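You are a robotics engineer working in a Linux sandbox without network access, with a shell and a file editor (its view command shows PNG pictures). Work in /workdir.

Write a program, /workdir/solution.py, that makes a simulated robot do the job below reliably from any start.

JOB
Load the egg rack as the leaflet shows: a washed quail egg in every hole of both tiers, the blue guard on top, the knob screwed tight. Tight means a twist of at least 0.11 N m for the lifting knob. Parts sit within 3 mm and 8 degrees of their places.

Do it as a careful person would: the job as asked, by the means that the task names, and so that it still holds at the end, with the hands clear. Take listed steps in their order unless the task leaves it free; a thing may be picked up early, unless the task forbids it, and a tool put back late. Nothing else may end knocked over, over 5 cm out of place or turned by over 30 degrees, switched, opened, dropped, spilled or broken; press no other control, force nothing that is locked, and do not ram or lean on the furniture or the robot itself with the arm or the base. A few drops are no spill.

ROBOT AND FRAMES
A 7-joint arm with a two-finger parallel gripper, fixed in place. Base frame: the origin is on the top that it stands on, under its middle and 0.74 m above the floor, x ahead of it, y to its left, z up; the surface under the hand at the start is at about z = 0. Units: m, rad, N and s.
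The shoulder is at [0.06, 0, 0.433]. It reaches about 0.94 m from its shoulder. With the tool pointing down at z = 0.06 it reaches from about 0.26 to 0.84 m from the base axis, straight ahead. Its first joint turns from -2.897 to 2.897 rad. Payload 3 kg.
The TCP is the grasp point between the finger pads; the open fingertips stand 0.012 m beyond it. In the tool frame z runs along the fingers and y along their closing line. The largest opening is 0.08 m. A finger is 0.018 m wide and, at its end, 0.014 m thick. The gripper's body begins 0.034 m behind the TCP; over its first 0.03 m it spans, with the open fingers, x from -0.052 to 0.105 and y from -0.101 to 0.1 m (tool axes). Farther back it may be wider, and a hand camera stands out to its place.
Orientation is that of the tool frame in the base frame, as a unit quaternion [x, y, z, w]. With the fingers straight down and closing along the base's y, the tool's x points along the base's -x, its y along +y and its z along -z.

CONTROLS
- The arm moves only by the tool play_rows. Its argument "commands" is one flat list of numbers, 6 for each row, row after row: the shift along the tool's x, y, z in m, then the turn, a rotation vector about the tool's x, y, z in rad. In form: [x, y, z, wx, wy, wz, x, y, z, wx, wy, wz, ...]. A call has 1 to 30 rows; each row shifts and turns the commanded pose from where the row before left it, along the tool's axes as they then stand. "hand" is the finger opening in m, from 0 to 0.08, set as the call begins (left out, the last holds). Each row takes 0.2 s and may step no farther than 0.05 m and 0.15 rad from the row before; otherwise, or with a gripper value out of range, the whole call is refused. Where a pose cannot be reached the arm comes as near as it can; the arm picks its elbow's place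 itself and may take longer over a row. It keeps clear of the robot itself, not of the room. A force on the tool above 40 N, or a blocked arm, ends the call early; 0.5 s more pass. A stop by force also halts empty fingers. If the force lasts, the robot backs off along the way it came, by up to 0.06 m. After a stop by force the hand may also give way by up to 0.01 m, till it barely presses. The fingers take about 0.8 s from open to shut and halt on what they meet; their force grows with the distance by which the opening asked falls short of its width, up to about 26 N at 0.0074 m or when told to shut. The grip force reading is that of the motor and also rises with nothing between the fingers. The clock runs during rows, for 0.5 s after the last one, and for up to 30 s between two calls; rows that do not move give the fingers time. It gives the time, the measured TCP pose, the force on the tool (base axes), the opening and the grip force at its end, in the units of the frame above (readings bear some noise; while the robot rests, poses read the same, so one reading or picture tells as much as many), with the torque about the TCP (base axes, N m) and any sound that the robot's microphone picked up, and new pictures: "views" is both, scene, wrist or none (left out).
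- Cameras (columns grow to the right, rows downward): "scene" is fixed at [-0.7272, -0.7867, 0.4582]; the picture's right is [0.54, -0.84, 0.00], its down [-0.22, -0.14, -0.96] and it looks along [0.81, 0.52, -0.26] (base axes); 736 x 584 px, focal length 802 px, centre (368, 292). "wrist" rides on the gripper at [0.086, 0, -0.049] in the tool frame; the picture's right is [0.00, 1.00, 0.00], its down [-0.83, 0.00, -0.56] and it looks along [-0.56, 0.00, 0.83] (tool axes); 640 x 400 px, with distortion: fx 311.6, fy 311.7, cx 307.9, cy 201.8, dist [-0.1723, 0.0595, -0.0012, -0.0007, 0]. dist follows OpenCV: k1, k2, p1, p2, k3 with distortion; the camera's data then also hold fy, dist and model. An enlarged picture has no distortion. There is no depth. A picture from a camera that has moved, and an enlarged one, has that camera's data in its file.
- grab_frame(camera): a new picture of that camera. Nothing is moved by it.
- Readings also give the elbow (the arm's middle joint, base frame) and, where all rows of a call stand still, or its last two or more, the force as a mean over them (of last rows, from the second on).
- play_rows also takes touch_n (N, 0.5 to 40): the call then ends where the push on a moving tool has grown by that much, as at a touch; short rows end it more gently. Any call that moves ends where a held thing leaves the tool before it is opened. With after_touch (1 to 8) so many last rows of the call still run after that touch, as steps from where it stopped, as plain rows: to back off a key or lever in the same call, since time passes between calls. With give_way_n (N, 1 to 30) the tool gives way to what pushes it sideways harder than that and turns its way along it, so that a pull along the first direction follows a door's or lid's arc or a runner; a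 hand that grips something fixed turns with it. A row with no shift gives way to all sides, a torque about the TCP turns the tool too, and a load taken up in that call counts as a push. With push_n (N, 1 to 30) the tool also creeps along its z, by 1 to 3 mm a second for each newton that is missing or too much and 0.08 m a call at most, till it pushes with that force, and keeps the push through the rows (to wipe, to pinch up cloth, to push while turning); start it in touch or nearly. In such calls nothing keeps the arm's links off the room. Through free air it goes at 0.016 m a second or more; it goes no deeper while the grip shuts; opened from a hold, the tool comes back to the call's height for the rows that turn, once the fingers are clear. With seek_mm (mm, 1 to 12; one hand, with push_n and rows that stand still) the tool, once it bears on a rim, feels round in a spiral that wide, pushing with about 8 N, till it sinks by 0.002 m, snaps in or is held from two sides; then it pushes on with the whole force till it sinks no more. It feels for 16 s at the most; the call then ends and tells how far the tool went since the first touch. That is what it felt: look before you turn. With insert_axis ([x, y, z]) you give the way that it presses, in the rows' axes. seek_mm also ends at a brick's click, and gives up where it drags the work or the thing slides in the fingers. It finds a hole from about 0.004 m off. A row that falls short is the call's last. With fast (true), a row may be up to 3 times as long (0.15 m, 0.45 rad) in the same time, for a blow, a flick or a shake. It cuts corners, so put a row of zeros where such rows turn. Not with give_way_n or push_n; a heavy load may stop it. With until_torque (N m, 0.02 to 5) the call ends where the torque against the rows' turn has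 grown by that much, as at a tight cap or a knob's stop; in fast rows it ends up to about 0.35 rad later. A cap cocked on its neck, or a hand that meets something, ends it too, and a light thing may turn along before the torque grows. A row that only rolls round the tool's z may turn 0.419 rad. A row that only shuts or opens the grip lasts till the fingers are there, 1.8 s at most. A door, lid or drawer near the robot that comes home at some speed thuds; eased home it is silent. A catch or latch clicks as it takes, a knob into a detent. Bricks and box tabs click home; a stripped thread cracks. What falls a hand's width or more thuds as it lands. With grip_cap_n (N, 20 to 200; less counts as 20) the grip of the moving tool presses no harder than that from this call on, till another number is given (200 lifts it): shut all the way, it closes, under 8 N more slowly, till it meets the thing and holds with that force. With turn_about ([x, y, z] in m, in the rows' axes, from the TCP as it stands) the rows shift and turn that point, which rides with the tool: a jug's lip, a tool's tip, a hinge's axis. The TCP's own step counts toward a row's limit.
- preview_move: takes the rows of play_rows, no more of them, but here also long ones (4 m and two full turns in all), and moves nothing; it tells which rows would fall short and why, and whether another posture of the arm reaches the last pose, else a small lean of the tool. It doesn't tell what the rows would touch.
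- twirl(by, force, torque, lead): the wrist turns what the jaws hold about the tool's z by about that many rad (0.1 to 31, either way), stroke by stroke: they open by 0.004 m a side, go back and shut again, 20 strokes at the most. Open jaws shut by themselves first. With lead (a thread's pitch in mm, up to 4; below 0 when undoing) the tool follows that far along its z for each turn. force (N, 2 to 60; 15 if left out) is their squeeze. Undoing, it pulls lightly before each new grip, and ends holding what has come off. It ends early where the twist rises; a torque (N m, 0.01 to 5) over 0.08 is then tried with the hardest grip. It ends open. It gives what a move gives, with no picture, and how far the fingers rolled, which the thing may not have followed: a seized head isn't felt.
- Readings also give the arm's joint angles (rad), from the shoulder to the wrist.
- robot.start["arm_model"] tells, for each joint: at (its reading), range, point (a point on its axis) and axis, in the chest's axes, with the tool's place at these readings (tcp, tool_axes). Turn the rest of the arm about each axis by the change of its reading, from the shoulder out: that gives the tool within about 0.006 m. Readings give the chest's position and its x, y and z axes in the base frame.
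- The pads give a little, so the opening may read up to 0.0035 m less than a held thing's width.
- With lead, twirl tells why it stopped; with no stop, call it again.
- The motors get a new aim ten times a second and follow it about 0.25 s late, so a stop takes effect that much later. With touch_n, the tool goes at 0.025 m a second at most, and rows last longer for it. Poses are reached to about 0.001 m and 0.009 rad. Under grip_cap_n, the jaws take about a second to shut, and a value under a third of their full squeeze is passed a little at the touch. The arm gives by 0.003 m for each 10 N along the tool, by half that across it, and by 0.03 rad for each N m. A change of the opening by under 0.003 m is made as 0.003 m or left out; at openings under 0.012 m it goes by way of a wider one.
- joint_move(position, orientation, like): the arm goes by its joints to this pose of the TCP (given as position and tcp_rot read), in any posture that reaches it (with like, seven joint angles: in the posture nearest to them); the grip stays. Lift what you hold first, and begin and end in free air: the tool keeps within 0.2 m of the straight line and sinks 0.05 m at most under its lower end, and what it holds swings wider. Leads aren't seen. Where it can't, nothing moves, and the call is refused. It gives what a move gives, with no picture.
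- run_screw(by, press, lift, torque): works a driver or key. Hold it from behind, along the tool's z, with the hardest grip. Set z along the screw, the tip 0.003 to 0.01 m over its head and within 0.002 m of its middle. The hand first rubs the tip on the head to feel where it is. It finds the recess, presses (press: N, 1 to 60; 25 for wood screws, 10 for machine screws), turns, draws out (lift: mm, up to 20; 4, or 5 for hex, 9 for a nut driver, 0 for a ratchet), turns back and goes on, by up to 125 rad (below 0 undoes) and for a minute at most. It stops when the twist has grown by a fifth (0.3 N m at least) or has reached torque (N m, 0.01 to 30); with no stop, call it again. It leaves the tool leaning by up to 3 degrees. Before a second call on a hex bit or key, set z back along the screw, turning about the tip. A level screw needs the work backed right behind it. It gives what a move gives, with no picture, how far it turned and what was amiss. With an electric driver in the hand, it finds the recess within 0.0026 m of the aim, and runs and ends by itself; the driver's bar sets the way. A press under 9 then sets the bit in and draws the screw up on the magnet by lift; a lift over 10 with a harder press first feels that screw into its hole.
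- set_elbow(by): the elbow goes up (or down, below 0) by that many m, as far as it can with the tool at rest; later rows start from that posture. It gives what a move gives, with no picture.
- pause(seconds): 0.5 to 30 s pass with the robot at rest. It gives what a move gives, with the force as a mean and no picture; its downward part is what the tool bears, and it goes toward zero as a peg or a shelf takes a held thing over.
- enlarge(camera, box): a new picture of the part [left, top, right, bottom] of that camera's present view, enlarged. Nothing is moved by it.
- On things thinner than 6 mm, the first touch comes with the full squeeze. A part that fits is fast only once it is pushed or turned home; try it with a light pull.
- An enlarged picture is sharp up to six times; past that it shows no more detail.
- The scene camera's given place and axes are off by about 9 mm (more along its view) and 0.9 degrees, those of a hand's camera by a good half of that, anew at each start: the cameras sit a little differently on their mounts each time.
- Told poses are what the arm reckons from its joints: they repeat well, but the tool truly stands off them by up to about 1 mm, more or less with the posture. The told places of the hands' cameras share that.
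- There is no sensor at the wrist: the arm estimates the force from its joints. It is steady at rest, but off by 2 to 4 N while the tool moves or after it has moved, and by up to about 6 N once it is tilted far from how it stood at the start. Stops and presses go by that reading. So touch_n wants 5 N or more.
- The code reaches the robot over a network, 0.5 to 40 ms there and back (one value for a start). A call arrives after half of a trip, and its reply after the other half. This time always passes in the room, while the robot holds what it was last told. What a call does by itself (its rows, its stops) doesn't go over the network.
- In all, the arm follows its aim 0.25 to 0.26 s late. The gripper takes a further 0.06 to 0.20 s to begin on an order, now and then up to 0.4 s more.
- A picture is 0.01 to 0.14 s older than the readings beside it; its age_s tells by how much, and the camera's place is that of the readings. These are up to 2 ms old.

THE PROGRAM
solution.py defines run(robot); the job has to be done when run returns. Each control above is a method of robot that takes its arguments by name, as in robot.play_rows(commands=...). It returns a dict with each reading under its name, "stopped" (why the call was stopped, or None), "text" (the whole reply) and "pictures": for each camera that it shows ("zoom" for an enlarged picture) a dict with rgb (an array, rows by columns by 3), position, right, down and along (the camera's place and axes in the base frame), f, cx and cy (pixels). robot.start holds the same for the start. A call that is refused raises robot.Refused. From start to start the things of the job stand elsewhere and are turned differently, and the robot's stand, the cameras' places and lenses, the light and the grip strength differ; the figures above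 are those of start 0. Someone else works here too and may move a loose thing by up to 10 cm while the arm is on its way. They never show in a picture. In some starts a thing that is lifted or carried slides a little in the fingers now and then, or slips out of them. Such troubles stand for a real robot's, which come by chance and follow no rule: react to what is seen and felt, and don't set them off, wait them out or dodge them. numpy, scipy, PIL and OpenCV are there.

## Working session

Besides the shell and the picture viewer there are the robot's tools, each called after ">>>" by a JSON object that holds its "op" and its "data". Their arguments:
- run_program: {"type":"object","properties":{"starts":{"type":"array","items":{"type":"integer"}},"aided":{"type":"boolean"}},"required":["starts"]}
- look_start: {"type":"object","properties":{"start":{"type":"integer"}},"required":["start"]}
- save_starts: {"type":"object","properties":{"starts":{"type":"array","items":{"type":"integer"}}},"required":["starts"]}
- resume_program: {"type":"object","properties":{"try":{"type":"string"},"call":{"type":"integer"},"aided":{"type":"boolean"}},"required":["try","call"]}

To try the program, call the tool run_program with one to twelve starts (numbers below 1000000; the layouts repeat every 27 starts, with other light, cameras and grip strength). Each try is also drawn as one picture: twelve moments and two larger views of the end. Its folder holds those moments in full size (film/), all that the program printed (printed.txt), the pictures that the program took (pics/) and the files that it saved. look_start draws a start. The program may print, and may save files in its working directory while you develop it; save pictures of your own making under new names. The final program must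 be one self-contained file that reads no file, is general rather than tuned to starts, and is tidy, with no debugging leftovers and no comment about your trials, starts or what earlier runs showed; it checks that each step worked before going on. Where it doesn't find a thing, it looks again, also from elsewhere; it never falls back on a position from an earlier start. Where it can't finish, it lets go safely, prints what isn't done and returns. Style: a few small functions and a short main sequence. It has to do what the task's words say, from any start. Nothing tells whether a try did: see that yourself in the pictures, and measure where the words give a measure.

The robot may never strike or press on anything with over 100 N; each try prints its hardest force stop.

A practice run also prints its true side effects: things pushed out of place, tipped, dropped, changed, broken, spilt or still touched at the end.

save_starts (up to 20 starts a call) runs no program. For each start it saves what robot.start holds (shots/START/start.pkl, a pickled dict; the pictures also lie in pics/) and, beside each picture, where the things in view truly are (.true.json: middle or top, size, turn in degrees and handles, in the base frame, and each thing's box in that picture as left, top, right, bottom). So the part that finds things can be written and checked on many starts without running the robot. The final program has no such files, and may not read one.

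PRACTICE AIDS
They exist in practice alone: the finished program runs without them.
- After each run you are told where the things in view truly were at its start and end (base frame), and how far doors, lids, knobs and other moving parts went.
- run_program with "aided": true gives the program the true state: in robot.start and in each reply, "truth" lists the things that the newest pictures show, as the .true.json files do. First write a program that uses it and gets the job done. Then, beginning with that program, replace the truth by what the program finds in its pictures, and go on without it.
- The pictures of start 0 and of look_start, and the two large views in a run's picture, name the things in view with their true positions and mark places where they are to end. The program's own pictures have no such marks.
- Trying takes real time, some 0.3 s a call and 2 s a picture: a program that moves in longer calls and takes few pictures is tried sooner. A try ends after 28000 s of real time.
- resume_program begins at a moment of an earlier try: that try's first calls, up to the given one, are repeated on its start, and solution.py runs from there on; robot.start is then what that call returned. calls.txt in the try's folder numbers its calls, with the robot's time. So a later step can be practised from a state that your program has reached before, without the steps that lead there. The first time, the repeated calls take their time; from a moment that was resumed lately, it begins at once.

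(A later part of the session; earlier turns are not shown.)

```bash
cd /workdir && ls && wc -l src/*.py && cat src/a_head.py src/b_shapes.py
```

```text
build.sh
dev
pics
runs
shots
solution.py
src
start0
v
   71 src/a_head.py
  186 src/b_shapes.py
  203 src/c_vision.py
  214 src/d_arm.py
  177 src/e_cell.py
  175 src/f_job.py
   45 src/z_debug.py
 1071 total
"""Load the egg rack: tier, six eggs, spacer, tier, six eggs, guard, knob.

Lengths are in m, angles in rad, poses are 4x4 matrices. A thing's frame lies in
the middle of its underside, with z up.
"""
from dataclasses import dataclass
from typing import Callable

import cv2
import numpy as np
from scipy.optimize import least_squares
from scipy.spatial.distance import cdist
from scipy.spatial.transform import Rotation

DEG = np.pi / 180
SIXTH = 60 * DEG
UP = np.array([0.0, 0.0, 1.0])
inv = np.linalg.inv


class Trouble(Exception):
    """A step did not work."""


# ---------------------------------------------------------------- geometry

def frame(position=(0, 0, 0), turn=(0, 0, 0)):
    pose = np.eye(4)
    pose[:3, :3] = Rotation.from_rotvec(turn).as_matrix()
    pose[:3, 3] = position
    return pose


def upright(xy, z, yaw=0.0):
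    return frame((xy[0], xy[1], z), (0, 0, yaw))


def shifted(pose, shift):
    return frame(shift) @ pose


def nudged(pose, step):
    """The pose shifted by step[:3] and turned about its origin by step[3:], in base axes."""
    return frame(pose[:3, 3] + step[:3], step[3:]) @ frame(-pose[:3, 3]) @ pose


def apply(pose, points):
    return np.asarray(points) @ pose[:3, :3].T + pose[:3, 3]


def yaw_of(pose):
    return np.arctan2(pose[1, 0], pose[0, 0])


def tilt_of(pose):
    return np.arccos(min(1.0, abs(pose[2, 2])))


def apart(a, b):
    """The distance between two poses, as seen from above."""
    return np.linalg.norm(a[:2, 3] - b[:2, 3])


def polar(radius, angle, z=0.0):
    return np.stack(np.broadcast_arrays(radius * np.cos(angle), radius * np.sin(angle), z), -1)


def wrapped(angle, period=2 * np.pi):
    return (angle + period / 2) % period - period / 2


# ---------------------------------------------------------------- the things
# An outline is an array of short strokes, (n, 2, 3), as seen from the point `eye`.

DISCS = {"tier": (0.066, 0.0105), "guard": (0.058, 0.006)}      # radius of the disc and of its holes
HOLE_CIRCLE = 0.046
HEX_CORNER, HEX_TOP, TAPER_TOP, STUD_RADIUS, STUD_TOP = 0.0058, 0.113, 0.119, 0.0029, 0.134
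EGG_RADII = np.array([0.0135, 0.0135, 0.017])
TRAY_TOP, EGG_ON_BOARD = 0.010, 0.013
EGG_IN_TIER = -0.0033                   # an egg's lower end, from its tier's underside
LOWER_SEAT, SPACER_SEAT, UPPER_SEAT, GUARD_SEAT, KNOB_SEAT = 0.024, 0.057, 0.073, 0.106, 0.122


def line(a, b, count=8):
    along = (np.arange(count)[:, None] + [0.5, 0.51]) / count
    return a + along[..., None] * (np.asarray(b) - a)


def polygon(corners, count=8):
    return np.vstack([line(a, b, count) for a, b in zip(corners, np.roll(corners, -1, 0))])


def circle(radius, z, count, eye=None, side=0, middle=(0, 0, 0)):
    """A level circle; side 1 keeps the half nearest to the eye, -1 the farther half."""
    ring = polar(radius, np.linspace(0, 2 * np.pi, count, False)[:, None] + [0, 0.01], z)
    if eye is not None:
        ring = ring[side * np.sum(ring[:, 0, :2] * (eye - middle - ring[:, 0])[:, :2], 1) >= 0]
    return ring + middle


def flanks(radius, low, high, eye, count=8):
    """The two sides of an upright cylinder, where the eye is far enough off its axis."""
    off = np.inf if eye is None else radius / np.hypot(*eye[:2])
    if off > 0.4:
        return np.zeros((0, 2, 3))
    angles = np.arctan2(eye[1], eye[0]) + np.arccos(off) * np.array([-1, 1])
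    return np.vstack([line(polar(radius, a, low), polar(radius, a, high), count) for a in angles])


def disc_outline(name, height):
    radius, hole = DISCS[name]

    def outline(eye):
        corners = np.arange(6) * SIXTH
        return np.vstack([circle(radius, 0.003, 96, eye, -1), polygon(polar(0.0061, corners, height), 4)]
                         + [circle(hole, 0.003, 24, eye, 1, m) for m in polar(HOLE_CIRCLE, corners)])
    return outline


def spacer_outline(eye):
    return np.vstack([circle(0.0109, 0.016, 48, eye, -1), circle(0.0109, 0, 48, eye, 1),
                      circle(0.0068, 0.016, 24), flanks(0.011, 0.001, 0.015, eye)])


def knob_outline(eye):
    steep = eye[2] - 0.03 > np.hypot(*eye[:2])
    return np.vstack([circle(0.017, 0.027, 48, eye, -1) if steep else circle(0.014, 0.030, 48, eye, -1),
                      circle(0.014, 0.030, 24, eye, 1), circle(0.017, 0.018, 48, eye, 1),
                      flanks(0.017, 0.018, 0.027, eye, 4)])


def egg_outline(eye):
    ray = (eye - EGG_RADII * UP) / EGG_RADII
    distance = np.linalg.norm(ray)
    across = np.linalg.svd(ray[None])[2][1:]
    ring = circle(np.sqrt(1 - distance ** -2), 0, 64)[..., :2] @ across + ray / distance ** 2
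    return (ring + UP) * EGG_RADII


def post_outline(eye, low):
    """The stud, and the hexagonal post down to the height `low`."""
    strokes = [circle(0.002, STUD_TOP, 12), flanks(STUD_RADIUS, 0.123, 0.132, eye, 10)]
    for corner in np.arange(6) * SIXTH if low < HEX_TOP else ():
        facing = polar(1, corner + SIXTH * np.array([-0.5, 0.5])) @ eye > HEX_CORNER
        shoulder = polar(HEX_CORNER, corner, HEX_TOP)
        if facing.any():
            strokes += [line(polar(HEX_CORNER, corner, low), shoulder, 12),
                        line(shoulder, polar(STUD_RADIUS, corner, TAPER_TOP), 4)]
        if facing[1]:
            strokes.append(line(shoulder, polar(HEX_CORNER, corner + SIXTH, HEX_TOP), 5))
    return np.vstack(strokes)


def rack_shape(parts):
    """The rack with these parts on it, whose poses are given in its own frame."""
    discs = [part for part in parts if part.shape in (TIER, GUARD)]
    level = discs[-1].pose[2, 3] if discs else 0.0
    eggs = [part.pose for part in parts if part.shape is EGG and part.pose[2, 3] > level - 0.01]
    bare = max([0.05] + [part.pose[2, 3] + part.shape.height + 0.002 for part in parts if part.shape is not EGG])

    def outline(eye):
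        if discs:
            radius, hole = DISCS[discs[-1].shape.name]
            strokes = [circle(radius, level + 0.003, 96, eye, -1)]
            strokes += [circle(hole, level + 0.003, 24, eye, 1, m) for m in polar(HOLE_CIRCLE, np.arange(6) * SIXTH)
                        if eye is not None and not any(np.linalg.norm(egg[:2, 3] - m[:2]) < 0.01 for egg in eggs)]
        else:
            strokes = [circle(0.0695, 0.011, 72, eye, -1), circle(0.0118, 0.0235, 16, eye, -1)]
        if eye is not None:
            strokes += [apply(egg, egg_outline(apply(inv(egg), eye))[::3]) for egg in eggs]
            strokes += [post_outline(eye, bare)] if bare < STUD_TOP else []
        return np.vstack(strokes)

    bulk = [column(0.0075, 0.02, 0.112), column(0.005, 0.117, 0.132)] + [part.bulk() for part in parts]
    return Shape("rack", outline, np.vstack(bulk), rest=0.0, period=SIXTH)


def tray_outline(eye):
    """The wooden tray; its rim is on the +x side."""
    return np.vstack([line((-0.14, y, TRAY_TOP), (0.13, y, TRAY_TOP), 30) for y in (-0.154, 0.154)]
                     + [line((x, -0.154, z), (x, 0.154, z), 30) for x, z in ((-0.14, TRAY_TOP), (0.142, 0.03))])


def on_leaflet(across, up):
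    """A point of the leaflet, which leans back along +x."""
    return np.stack(np.broadcast_arrays(up * 0.5, across, up * 0.866), -1)


def leaflet_outline(eye):
    strokes = [line(on_leaflet(-0.21, s), on_leaflet(0.21, s), 40) for s in (0.001, 0.091, 0.297)]
    if eye is not None:
        strokes += [line(on_leaflet(y, 0), on_leaflet(y, 0.297), 20) for y in (-0.21, 0.21)]
    return np.vstack(strokes)


def column(radius, low, high, xy=(0, 0)):
    """Balls (x, y, z, radius) that fill an upright cylinder."""
    heights = np.linspace(low, high, int((high - low) / radius) + 2)
    return np.array([(*xy, z, radius) for z in heights])


def balls(points, radius):
    points = np.reshape(points, (-1, 3))
    return np.c_[points, np.full(len(points), radius)]


def disc_bulk(radius, height):
    return np.vstack([column(0.011, 0.008, height - 0.008),
                      balls(polar(radius - 0.002, np.arange(24) * 15 * DEG, 0.0015), 0.002)])


@dataclass(eq=False)
class Shape:
    name: str
    outline: Callable
    bulk: np.ndarray            # balls that the hand has to keep clear of
    rest: float = TRAY_TOP      # the height of its underside where it is kept
    period: float = 0.0         # it looks the same after this turn; 0 if it is round
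    height: float = 0.0
    width: float = 0.022        # where it is gripped
    tips: float = 0.0           # how far above its underside the fingertips end
    blot: tuple = ()            # if found by colour: weights of log R, G, B; radius, height, least contrast


TIER = Shape("tier", disc_outline("tier", 0.033), disc_bulk(0.066, 0.033), period=SIXTH, height=0.033, tips=0.018)
GUARD = Shape("guard", disc_outline("guard", 0.016), disc_bulk(0.058, 0.016), period=SIXTH, height=0.016, tips=0.005)
SPACER = Shape("spacer", spacer_outline, column(0.012, 0.007, 0.009), height=0.016, tips=0.003,
               blot=((1, -1, 0), 0.011, 0.010, 0.2))
KNOB = Shape("knob", knob_outline, column(0.018, 0.015, 0.018), height=0.030, width=0.034, tips=0.014,
             blot=((-0.5, -0.5, 0), 0.017, 0.021, 0.35))
EGG = Shape("egg", egg_outline, np.array([(0, 0, 0.017, 0.0137), (0, 0, 0.0225, 0.0118)]),
            rest=EGG_ON_BOARD, height=0.034, width=0.027, tips=0.0112, blot=((1, -1, 0), 0.0135, 0.019, 0.1))
TRAY = Shape("tray", tray_outline, balls(line((0.139, -0.154, 0.026), (0.139, 0.154, 0.026), 50)[:, 0], 0.006),
             rest=0.0, period=2 * np.pi)
LEAFLET = Shape("leaflet", leaflet_outline,
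                balls(on_leaflet(*np.meshgrid(np.linspace(-0.21, 0.21, 15), np.linspace(0, 0.3, 11))), 0.025),
                rest=0.0, period=2 * np.pi)


@dataclass(eq=False)
class Thing:
    shape: Shape
    pose: np.ndarray

    def bulk(self):
        return np.c_[apply(self.pose, self.shape.bulk[:, :3]), self.shape.bulk[:, 3]]


def finger_boxes(opening):
    """Boxes (lower corner, upper corner) round the two fingers, in the tool frame."""
    near = opening / 2
    boxes = [((-0.009, near, -0.009), (0.009, near + 0.014, 0.012)),
             ((-0.010, near + 0.006, -0.016), (0.010, near + 0.020, -0.009)),
             ((-0.011, near + 0.010, -0.036), (0.011, near + 0.027, -0.016))]
    return np.sort([np.multiply(box, (1, side, 1)) for box in boxes for side in (1, -1)], axis=1)
```

```bash
cd /workdir && cat src/c_vision.py src/d_arm.py
```

```text
# ---------------------------------------------------------------- seeing

class View:
    """A picture of the hand's camera, with the fingers masked out."""

    def __init__(self, picture, tool, opening, mount_error):
        self.rgb = picture["rgb"].astype(np.float32)
        self.focal = np.array([picture["f"], picture.get("fy", picture["f"])])
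        self.centre = np.array([picture["cx"], picture["cy"]]) - 0.5
        self.lens = picture.get("dist", np.zeros(5))
        axes = np.column_stack([picture[k] for k in ("right", "down", "along")])
        self.told = frame(picture["position"], Rotation.from_matrix(axes).as_rotvec())
        self.camera, self.tool = self.told @ mount_error, tool
        self.free = np.zeros(self.rgb.shape[:2], np.uint8)
        self.free[3:-3, 3:-3] = 1
        for low, high in finger_boxes(opening) + [[-0.001], [0.001]]:
            self.hide(apply(tool, np.stack(np.meshgrid(*zip(low, high)), -1).reshape(-1, 3)))

    def pixels(self, points, camera=None):
        local = apply(inv(self.camera if camera is None else camera), points)
        x, y = np.moveaxis(np.clip(local[..., :2] / np.maximum(local[..., 2:], 1e-3), -3, 3), -1, 0)
        k1, k2, p1, p2, k3 = self.lens
        r = x * x + y * y
        gain = 1 + r * (k1 + r * (k2 + r * k3))
        return self.centre + self.focal * np.stack([x * gain + 2 * p1 * x * y + p2 * (r + 2 * x * x),
                                                    y * gain + p1 * (r + 2 * y * y) + 2 * p2 * x * y], -1)

    def scale(self, point):
        """Pixels for each metre at this point."""
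        return self.focal[0] / np.linalg.norm(point - self.camera[:3, 3])

    def hide(self, points):
        cv2.fillConvexPoly(self.free, cv2.convexHull(np.clip(self.pixels(points), -9e3, 9e3).astype(np.int32)), 0)

    def sample(self, image, pixels):
        return cv2.remap(image, pixels.astype(np.float32), None, cv2.INTER_LINEAR)

    def smoothed(self, sigma):
        return cv2.GaussianBlur(self.rgb, (0, 0), max(0.6, sigma))

    def from_above(self, grid, z):
        """The picture laid on a level grid of points at the height z, and where it is valid."""
        pixels = self.pixels(np.dstack([grid, np.full(grid.shape[:2], z)]))
        cell = np.linalg.norm(grid[0, 1] - grid[0, 0]) * self.scale(np.r_[grid.mean((0, 1)), z])
        valid = cv2.erode(self.sample(self.free, pixels), np.ones((5, 5)))
        return self.sample(self.smoothed(0.4 * cell), pixels), valid.astype(np.float32)

    def strokes(self, shape, pose):
        """The visible part of a shape's outline: its points, their pixels and their normals."""
        strokes = shape.outline(apply(inv(pose), self.camera[:3, 3]))
        ends = self.pixels(apply(pose, strokes))
        along = ends[:, 1] - ends[:, 0]
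        normals = along[:, ::-1] * [-1, 1] / (np.linalg.norm(along, axis=1)[:, None] + 1e-12)
        seen = self.sample(self.free, ends[:, :1])[:, 0] > 0
        return strokes[seen, 0], ends[seen, 0], normals[seen]

    def edges(self, shape, pose, window):
        """For each visible point of the outline, the clearest edge within `window` of it."""
        points, pixels, normals = self.strokes(shape, pose)
        if not len(points):
            return points, pixels, normals, np.zeros(0), 1.0
        reach = max(2.0, window * self.scale(apply(pose, points.mean(0))))
        steps = np.linspace(-reach, reach, 25)
        across = self.sample(self.smoothed(reach / 10), pixels[:, None] + normals[:, None] * steps[:, None])
        slope = np.linalg.norm(across[:, 2:] - across[:, :-2], axis=2)
        inner = slope[:, 1:-1]
        peaks = inner * (inner >= slope[:, :-2]) * (inner >= slope[:, 2:])
        best = np.argmax(peaks * np.exp(-0.7 * (steps[2:-2] / reach) ** 2), 1)
        before, peak, after = (slope[np.arange(len(best)), best + k] for k in range(3))
        offset = steps[best + 2] + np.clip((before - after) / (before - 2 * peak + after - 1e-6), -1, 1) * reach / 24
        weight = peaks.max(1) / (peaks.max(1) + 1.5)
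        return points, pixels + normals * offset[:, None], normals, weight, reach


LEVEL = (0.02, 0.02, 0, 0, 0, 0.3)      # how far a thing that stands may be from a guess: x, y, z, turns
FINE = (0.002, 0.0015, 0.001, 0.0007, 0.0005)


def fit(shape, pose, views, slack=LEVEL, windows=FINE):
    """Lay the outline on the edges in the views. Gives the pose and the share of it that matches."""
    slack = np.array(slack) * [1, 1, 1, 1, 1, shape.period > 0]
    guess, step = pose, np.zeros(6)
    for window in windows:
        matches = [(view, *view.edges(shape, pose, window)) for view in views]

        def misses(step, weighted=True):
            moved = nudged(guess, step * slack)
            return np.concatenate([np.sum((view.pixels(apply(moved, points)) - pixels) * normals, 1) / reach
                                   * (weight if weighted else 1 / (weight > 0.3).clip(1e-6))
                                   for view, points, pixels, normals, weight, reach in matches])

        step = least_squares(lambda s: np.r_[misses(s), 0.1 * s], step, loss="cauchy", f_scale=0.2, max_nfev=8).x
        pose = nudged(guess, step * slack)
    return pose, np.sum(abs(misses(step, False)) < 0.35) / max(20, len(misses(step)))


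def scan(shape, poses, views, blur):
    """Of the poses, the one whose outline runs best along the edges in the views."""
    scores = np.zeros(len(poses))
    for view in views:
        image = view.smoothed(blur * view.scale(poses[0][:3, 3]))
        slopes = cv2.Sobel(image, -1, 1, 0), cv2.Sobel(image, -1, 0, 1)
        faint = 4 * np.median(np.sum(slopes[0] ** 2 + slopes[1] ** 2, 2))
        for k, pose in enumerate(poses):
            _, pixels, normals = view.strokes(shape, pose)
            if len(pixels):
                x, y = (view.sample(slope, pixels[:, None])[:, 0] for slope in slopes)
                across = np.sum((x * normals[:, :1] + y * normals[:, 1:]) ** 2, 1)
                scores[k] += np.sum(across / (np.sum(x * x + y * y, 1) + faint)) / (len(pixels) + 10)
    return poses[scores.argmax()]


def round_about(pose, span, axes=np.eye(3)[:2]):
    """The pose shifted all over a small square."""
    ticks = np.linspace(-span, span, 13)
    return [shifted(pose, a * axes[0] + b * axes[1]) for a in ticks for b in ticks]


def outline_scores(shape, view, grid, yaws):
    """How well the shape's level edges match the picture, for each yaw and point of the grid."""
    cell = np.linalg.norm(grid[0, 1] - grid[0, 0])
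    outline = shape.outline(None)
    half = int(np.linalg.norm(outline[..., :2], axis=2).max() / cell) + 3
    levels = outline[:, 0, 2].round(4)
    scores = np.zeros((len(yaws), *grid.shape[:2]), np.float32)
    for level in np.unique(levels):
        image, valid = view.from_above(grid, shape.rest + level)
        slope = cv2.Sobel(image, -1, 1, 0) + 1j * cv2.Sobel(image, -1, 0, 1)
        field = np.sum(slope ** 2, 2) / (np.sum(abs(slope) ** 2, 2) + 1500) * valid
        field = cv2.GaussianBlur(np.dstack([field.real, field.imag]).astype(np.float32), (0, 0), 0.7)
        field = cv2.copyMakeBorder(field, half, half, half, half, cv2.BORDER_CONSTANT)
        for score, yaw in zip(scores, yaws):
            ends = outline[levels == level, :, :2] @ [1, 1j] * np.exp(1j * yaw) / cell + half * (1 + 1j)
            normal = -np.exp(2j * np.angle(ends[:, 1] - ends[:, 0]))
            pattern = np.zeros((2 * half + 1, 2 * half + 1, 2), np.float32)
            np.add.at(pattern, (np.rint(ends[:, 0].imag).astype(int), np.rint(ends[:, 0].real).astype(int)),
                      np.c_[normal.real, normal.imag])
            score += cv2.matchTemplate(field, pattern, cv2.TM_CCORR) / len(outline)
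    return scores


def blot_scores(shape, view, grid):
    """How much the colour at each point of the grid stands out from that on nearly all sides of it."""
    weights, radius, height, _ = shape.blot
    radius /= np.linalg.norm(grid[0, 1] - grid[0, 0])
    image, valid = view.from_above(grid, shape.rest + height)
    tint = (np.log(image + 12) @ weights).astype(np.float32)
    middle = cv2.GaussianBlur(tint, (0, 0), 0.45 * radius)
    around = np.where(valid, cv2.GaussianBlur(tint, (0, 0), 0.2 * radius), 9)
    sides = [np.roll(around, np.rint(shift[:2]).astype(int), (0, 1))
             for shift in polar(1.75 * radius, np.arange(12) * 30 * DEG)]
    return ((middle - np.sort(sides, 0)[-2]) * valid)[None]


def search(shape, views, middle, span, cell, count=1, yaws=None, taken=()):
    """The best places for a shape within `span` of `middle`, apart from the discs (xy, radius) taken."""
    size = 2.2 * shape.blot[1] if shape.blot else np.linalg.norm(shape.outline(None)[..., :2], axis=2).max()
    ticks = np.arange(-span - size, span + size, cell)
    grid = np.dstack(np.meshgrid(ticks, ticks)) + middle[:2]
    if yaws is None:
        yaws = np.arange(0, shape.period or 1e-6, 5 * DEG)
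    scores = np.max([blot_scores(shape, view, grid) if shape.blot else outline_scores(shape, view, grid, yaws)
                     for view in views], 0)
    best, found = scores.max(0) * (abs(grid - middle[:2]).max(2) <= span), []
    for _ in range(count):
        for xy, radius in taken:
            best[np.linalg.norm(grid - xy, axis=2) < radius] = 0
        at = np.unravel_index(best.argmax(), best.shape)
        if best[at] < (shape.blot[3] if shape.blot else 0.15):
            break
        found.append(upright(grid[at], shape.rest, yaws[scores[(slice(None), *at)].argmax()]))
        log('  search', shape.name, float(best[at]), found[-1]) #DBG
        taken = [(grid[at], 0.025 if shape.blot else 0.1)]
    return found


def mount_error_from(thing, views):
    """The camera's offset on its mount that makes the views of one disc agree."""
    sightings = []
    for view in views:
        pose = search(thing.shape, [view], thing.pose[:3, 3], 0.03, 0.001)
        if not pose:
            continue
        pose, match = fit(thing.shape, pose[0], [view], (0.02, 0.02, 0.02, 0.05, 0.05, 0.3), (0.004, 0.004, 0.003) + FINE)
        points = view.strokes(thing.shape, pose)[0]
        if match > 0.6:
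            turn = wrapped(yaw_of(thing.pose) - yaw_of(pose), SIXTH) + yaw_of(pose) - yaw_of(thing.pose)
            sightings.append((view, apply(frame(turn=-turn * UP), points), view.pixels(apply(pose, points))))
    if len(sightings) < 4:
        raise Trouble("too few good views to check the camera by")

    def misses(x):
        pose = nudged(thing.pose, np.r_[x[6:8], 0, 0, 0, x[8]])
        return np.concatenate([(view.pixels(apply(pose, points), view.told @ frame(x[:3], x[3:6])) - pixels).ravel()
                               / view.scale(pose[:3, 3]) for view, points, pixels in sightings]) * 1000

    result = least_squares(misses, np.zeros(9), loss="soft_l1", f_scale=0.3, x_scale=0.001)
    if np.sqrt(np.mean(result.fun ** 2)) > 1.0:
        raise Trouble("the views of the " + thing.shape.name + " do not agree")
    log('calib rms', np.sqrt(np.mean(result.fun ** 2)), len(sightings), result.x[:3] * 1000, result.x[3:6] / DEG) #DBG
    return frame(result.x[:3], result.x[3:6])


# ---------------------------------------------------------------- the arm

SHOULDER = np.array([0.06, 0.0])
STAND = np.array([(-0.21, -0.135), (0.147, 0.205)])          # corners of the plate that carries the arm
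PAD = np.array([0.0, 0.0, 0.003])                            # the middle of the pads, in the tool frame
HAND_BOXES = np.array([((-0.021, -0.103, -0.060), (0.021, 0.103, -0.034)),      # body
                       ((-0.030, -0.103, -0.107), (0.030, 0.103, -0.060)),
                       ((-0.053, -0.018, -0.085), (-0.020, 0.018, -0.046)),     # box on its back
                       ((0.078, -0.014, -0.084), (0.113, 0.014, -0.049)),       # camera
                       ((0.020, -0.006, -0.100), (0.050, 0.006, -0.080)),       # its bracket
                       ((0.050, -0.006, -0.092), (0.080, 0.006, -0.068)),
                       ((-0.060, -0.103, -0.150), (0.050, 0.103, -0.107)),      # flange
                       ((-0.048, -0.048, -0.260), (0.048, 0.048, -0.150))])
STAND_BULK = np.vstack([balls(polygon(np.array([(-0.2, -0.125, 0.085), (0.137, -0.125, 0.085),
                                                (0.137, 0.195, 0.085), (-0.2, 0.195, 0.085)]), 24)[:, 0], 0.02),
                        column(0.04, 0.12, 0.9, (-0.16, 0.167))])
TRUNK_BULK = np.vstack([column(0.072, 0.13, 0.3, SHOULDER), column(0.095, 0.36, 0.44, SHOULDER)])


def attitude(yaw, lean):
    """The tool's turn. Its camera looks toward `yaw`, and the hand's top leans that way by `lean`."""
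    return frame(turn=yaw * UP) @ frame(turn=(0, lean + np.pi, 0))


def box_gaps(tools, boxes, bulk):
    """For each tool pose, the least gap between the hand's boxes and the balls."""
    local = np.einsum("nbi,nij->nbj", bulk[:, :3] - tools[:, None, :3, 3], tools[:, :3, :3]).astype(np.float32)
    gaps = [np.linalg.norm(local - np.clip(local, low, high), axis=2) for low, high in boxes.astype(np.float32)]
    return np.min(np.min(gaps, 0) - bulk[:, 3], 1, initial=1.0)


def ball_gaps(centres, radii, bulk):
    """For each set of balls, (n, m, 3), the least gap to the other balls."""
    gaps = cdist(centres.reshape(-1, 3), bulk[:, :3]) - bulk[:, 3]
    return np.min(gaps.min(1, initial=1.0).reshape(len(centres), -1) - radii, 1)


class Arm:
    """The robot's moves, and the model of its joints."""

    def __init__(self, robot):
        self.robot = robot
        self.note(robot.start)
        model, chest = robot.start["arm_model"], np.array(robot.start["chest position"])
        self.home, self.home_pose = np.array(model["at"]), self.pose
        self.low, self.high = np.array(model["range"]).T
        self.pivots = model["point"] + chest
        self.axes = model["axis"] / np.linalg.norm(model["axis"], axis=1)[:, None]

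    def note(self, reply):
        self.pose = frame(reply["position"], Rotation.from_quat(reply["tcp_rot"]).as_rotvec())
        self.joints, self.opening = np.array(reply["joint angles"]), reply["grip_width"]
        self.force = np.array(reply["wrist_force"])
        return reply

    def forward(self, joints):
        """For rows of joint angles: the tool's poses, and each joint's pivot and axis."""
        chain, pivots, axes = np.tile(np.eye(4), (len(joints), 1, 1)), [], []
        for angles, pivot, axis in zip((joints - self.home).T[..., None, None], self.pivots, self.axes):
            pivots.append(chain[:, :3, :3] @ pivot + chain[:, :3, 3])
            axes.append(chain[:, :3, :3] @ axis)
            cross = np.cross(np.eye(3), axis)
            chain[:, :3, :3] = chain[:, :3, :3] @ (np.eye(3) + np.sin(angles) * cross
                                                   + (1 - np.cos(angles)) * (cross @ cross))
            chain[:, :3, 3] = pivots[-1] - chain[:, :3, :3] @ pivot
        return chain @ self.home_pose, np.stack(pivots, 1), np.stack(axes, 1)

    def inverse(self, goals, joints, rounds, ease=1.0):
        """Joint angles for the goals, from the given ones on and away from their stops; and which arrive."""
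        for left in range(rounds, 0, -1):
            tools, pivots, axes = self.forward(joints)
            turn = Rotation.from_matrix(goals[:, :3, :3] @ tools[:, :3, :3].transpose(0, 2, 1))
            error = np.c_[goals[:, :3, 3] - tools[:, :3, 3], 0.3 * turn.as_rotvec()][..., None]
            rates = np.dstack([np.cross(axes, tools[:, None, :3, 3] - pivots), 0.3 * axes])
            push = (0.6 * (np.exp((self.low - joints) / 0.12) - np.exp((joints - self.high) / 0.12))
                    - joints * [0, 0, 0.08, 0, 0.03, 0, 0])[..., None] * ease * (left > 4)
            back = rates.transpose(0, 2, 1)
            step = (push + rates @ np.linalg.solve(back @ rates + 1e-4 * np.eye(6), error - back @ push))[..., 0]
            joints = np.clip(joints + step / np.maximum(1, abs(step).max(1) / 0.4)[:, None], self.low, self.high)
        return joints, np.linalg.norm(error[..., 0], axis=1) < 0.0005

    def links(self, joints):
        """Balls along the wrist and the forearm: their centres for each posture, and their radii."""
        _, pivots, axes = self.forward(joints)
        elbow, wrist, side = pivots[:, 3], pivots[:, 5], axes[:, 5]
        up = -axes[:, 4]
        centres = [pivots[:, 6], wrist, wrist + 0.075 * side, wrist + 0.1 * up + 0.07 * side,
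                   wrist + 0.2 * up + 0.03 * side, wrist + 0.32 * up, elbow]
        return np.stack(centres, 1), np.array([0.06, 0.06, 0.055, 0.045, 0.06, 0.07, 0.1])

    def rows(self, goals, step=0.03):
        rows, pose = [], self.pose
        for goal in goals:
            change = inv(pose) @ goal
            turn = Rotation.from_matrix(change[:3, :3]).as_rotvec()
            count = int(max(np.linalg.norm(change[:3, 3]) / step, np.linalg.norm(turn) / 0.12)) + 1
            rows += [np.r_[Rotation.from_rotvec(-turn * k / count).apply(change[:3, 3]), turn] / count
                     for k in range(count)]
            pose = goal
        return np.array(rows)

    def reaches(self, goals):
        commands = self.rows(goals, 0.03)[:30].ravel().tolist()
        return "would fall short" not in self.robot.preview_move(commands=commands)["text"]

    def move(self, *goals, step=0.03, **options):
        """Go through the goals on straight lines. Tells why the move was stopped, if it was."""
        rows = self.rows(goals, step)
        for first in range(0, len(rows), 30):
            reply = self.note(self.robot.play_rows(commands=rows[first:first + 30].ravel().tolist(), **options))
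            if reply["stopped"]:
                return reply["stopped"]

    def grip(self, opening, **options):
        self.note(self.robot.play_rows(commands=[0.0] * 6, hand=opening, **options))

    def swing(self, joints, halvings=3):
        """Go to a posture on a straight line of the joints. Tells why the move was stopped, if it was."""
        if abs(joints - self.joints)[:6].max() < 1.3 or not halvings:
            goal = self.forward(joints[None])[0][0]
            try:
                return self.note(self.robot.joint_move(
                    position=goal[:3, 3].tolist(), orientation=Rotation.from_matrix(goal[:3, :3]).as_quat().tolist(),
                    like=joints.tolist()))["stopped"]
            except self.robot.Refused as refusal:
                if not halvings:
                    return str(refusal)
        return self.swing((self.joints + joints) / 2, halvings - 1) or self.swing(joints, halvings - 1)


class Planner:
    """Rates ways of the tool by how clear they keep of the things, the room and the joints' stops."""

    def __init__(self, arm, things, opening, load=None):
        self.arm, self.load = arm, load
        self.boxes = np.vstack([HAND_BOXES, finger_boxes(opening)])
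        self.small = np.vstack([np.zeros((0, 4))] + [t.bulk() for t in things if t.shape is not LEAFLET])
        self.room = np.vstack([STAND_BULK] + [t.bulk() for t in things if t.shape is LEAFLET])

    def hand_risk(self, tools):
        """1 is a touch."""
        corners = np.vstack([np.stack(np.meshgrid(*box.T), -1).reshape(-1, 3) for box in HAND_BOXES])
        lowest = (tools[:, 2, :3] @ corners.T).min(1) + tools[:, 2, 3]
        middle = tools[:, :3, 3].mean(0)
        span = np.linalg.norm(tools[:, :3, 3] - middle, axis=1).max()
        small, room = (bulk[np.linalg.norm(bulk[:, :3] - middle, axis=1) - bulk[:, 3] < span + reach]
                       for bulk, reach in ((self.small, 0.19), (np.vstack([self.room, TRUNK_BULK]), 0.3)))
        return np.max([np.exp(-(box_gaps(tools, self.boxes, small) - 0.0005) / 0.003),
                       np.exp(-(box_gaps(tools, self.boxes, room) - 0.003) / 0.012),
                       np.exp(-(lowest - 0.018) / 0.003)], 0)

    def arm_risk(self, joints):
        centres, radii = self.arm.links(joints)
        gaps = [ball_gaps(centres, radii, np.vstack([self.room, self.small[::3]])) - 0.005,
                ball_gaps(centres[:, :3], radii[:3], TRUNK_BULK), np.min(centres[..., 2] - radii, 1) - 0.03]
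        stops = np.minimum(joints - self.arm.low, self.arm.high - joints).min(1)
        return np.maximum(np.exp(-np.min(gaps, 0) / 0.015), np.exp(-(stops - 0.03) / 0.08))

    def rate(self, ways):
        """The cost of each way, (n, k, 4, 4), infinite if it can't be gone; and the posture to begin it in."""
        ways = np.array(ways)
        costs, postures = np.full(len(ways), np.inf), np.zeros((len(ways), 7))
        risks = self.hand_risk(ways.reshape(-1, 4, 4)).reshape(len(ways), -1).max(1)
        clear = np.repeat(np.flatnonzero(risks < 1), 3)
        if not len(clear):
            return costs, postures
        first = ways[clear, 0]
        azimuth = np.arctan2(*(first[:, :2, 3] - SHOULDER).T[::-1])
        roll = wrapped(azimuth - np.arctan2(-first[:, 0, 1], first[:, 1, 1]) + 0.8) - 0.8
        elbow = np.resize([0.0, 1.0, -1.0], len(clear))
        joints = np.stack(np.broadcast_arrays(azimuth - elbow, 0.4, elbow, 2.3, 0.0, 0.7, roll), 1)
        begin, arrived = self.arm.inverse(first, np.clip(joints, self.arm.low, self.arm.high), 30)
        joints, risk = begin, self.arm_risk(begin)
        for goals in ways[clear].transpose(1, 0, 2, 3)[1:]:
            joints, there = self.arm.inverse(goals, joints, 8, 0.3)
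            arrived, risk = arrived & there, np.maximum(risk, self.arm_risk(joints))
        total = (2 * risks[clear] + risk + 0.03 * abs(begin[:, [2, 4]]).sum(1)
                 + 0.02 * abs(begin - self.arm.joints).max(1))
        for k in np.flatnonzero(arrived & (risk < 1)):
            if total[k] < costs[clear[k]]:
                costs[clear[k]], postures[clear[k]] = total[k], begin[k]
        return costs, postures

    def route(self, goal):
        """Postures that lead from the arm's present one to the goal, as low as is clear."""
        ends = np.array([self.arm.joints, goal])
        tools = self.arm.forward(ends)[0]
        outward = np.c_[tools[:, :2, 3] - SHOULDER, [0, 0]]
        radii = np.linalg.norm(outward, axis=1)[:, None]
        outward *= (np.clip(radii, 0.33, 0.45) - radii) / radii
        options = []
        for rise, out in ((0, 0), (0.04, 0), (0.04, 0.5), (0.1, 0.5), (0.1, 1), (0.18, 1), (0.28, 1)):
            raised = np.array([shifted(tool, rise * UP + out * shift) for tool, shift in zip(tools, outward)])
            vias = list(self.arm.inverse(raised, ends, 10, 0.3)[0]) if rise else []
            postures = [ends[0], *vias, goal]
            joints = np.vstack([np.linspace(a, b, 6 + int(abs(a - b).max() * 14))
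                                for a, b in zip(postures, postures[1:])])
            path = self.arm.forward(joints)[0]
            risks = np.maximum(self.hand_risk(path), self.arm_risk(joints))
            gaps = box_gaps(path, self.boxes, self.small)
            if self.load is not None:
                centres = np.einsum("nij,bj->nbi", path[:, :3, :3], self.load[:, :3]) + path[:, None, :3, 3]
                gaps = np.minimum(gaps, ball_gaps(centres, self.load[:, 3],
                                                  np.vstack([self.small, self.room, TRUNK_BULK])))
            risks = np.maximum(risks, np.exp(-(gaps - 0.012) / 0.02))
            if risks.max() <= max(0.7, 1.05 * risks[0], 1.05 * risks[-1]):
                return postures[1:]
            options.append((risks.max(), postures[1:]))
        risk, postures = min(options, key=lambda option: option[0])
        if risk > 1.5:
            raise Trouble("there is no clear way for the arm")
        return postures
```

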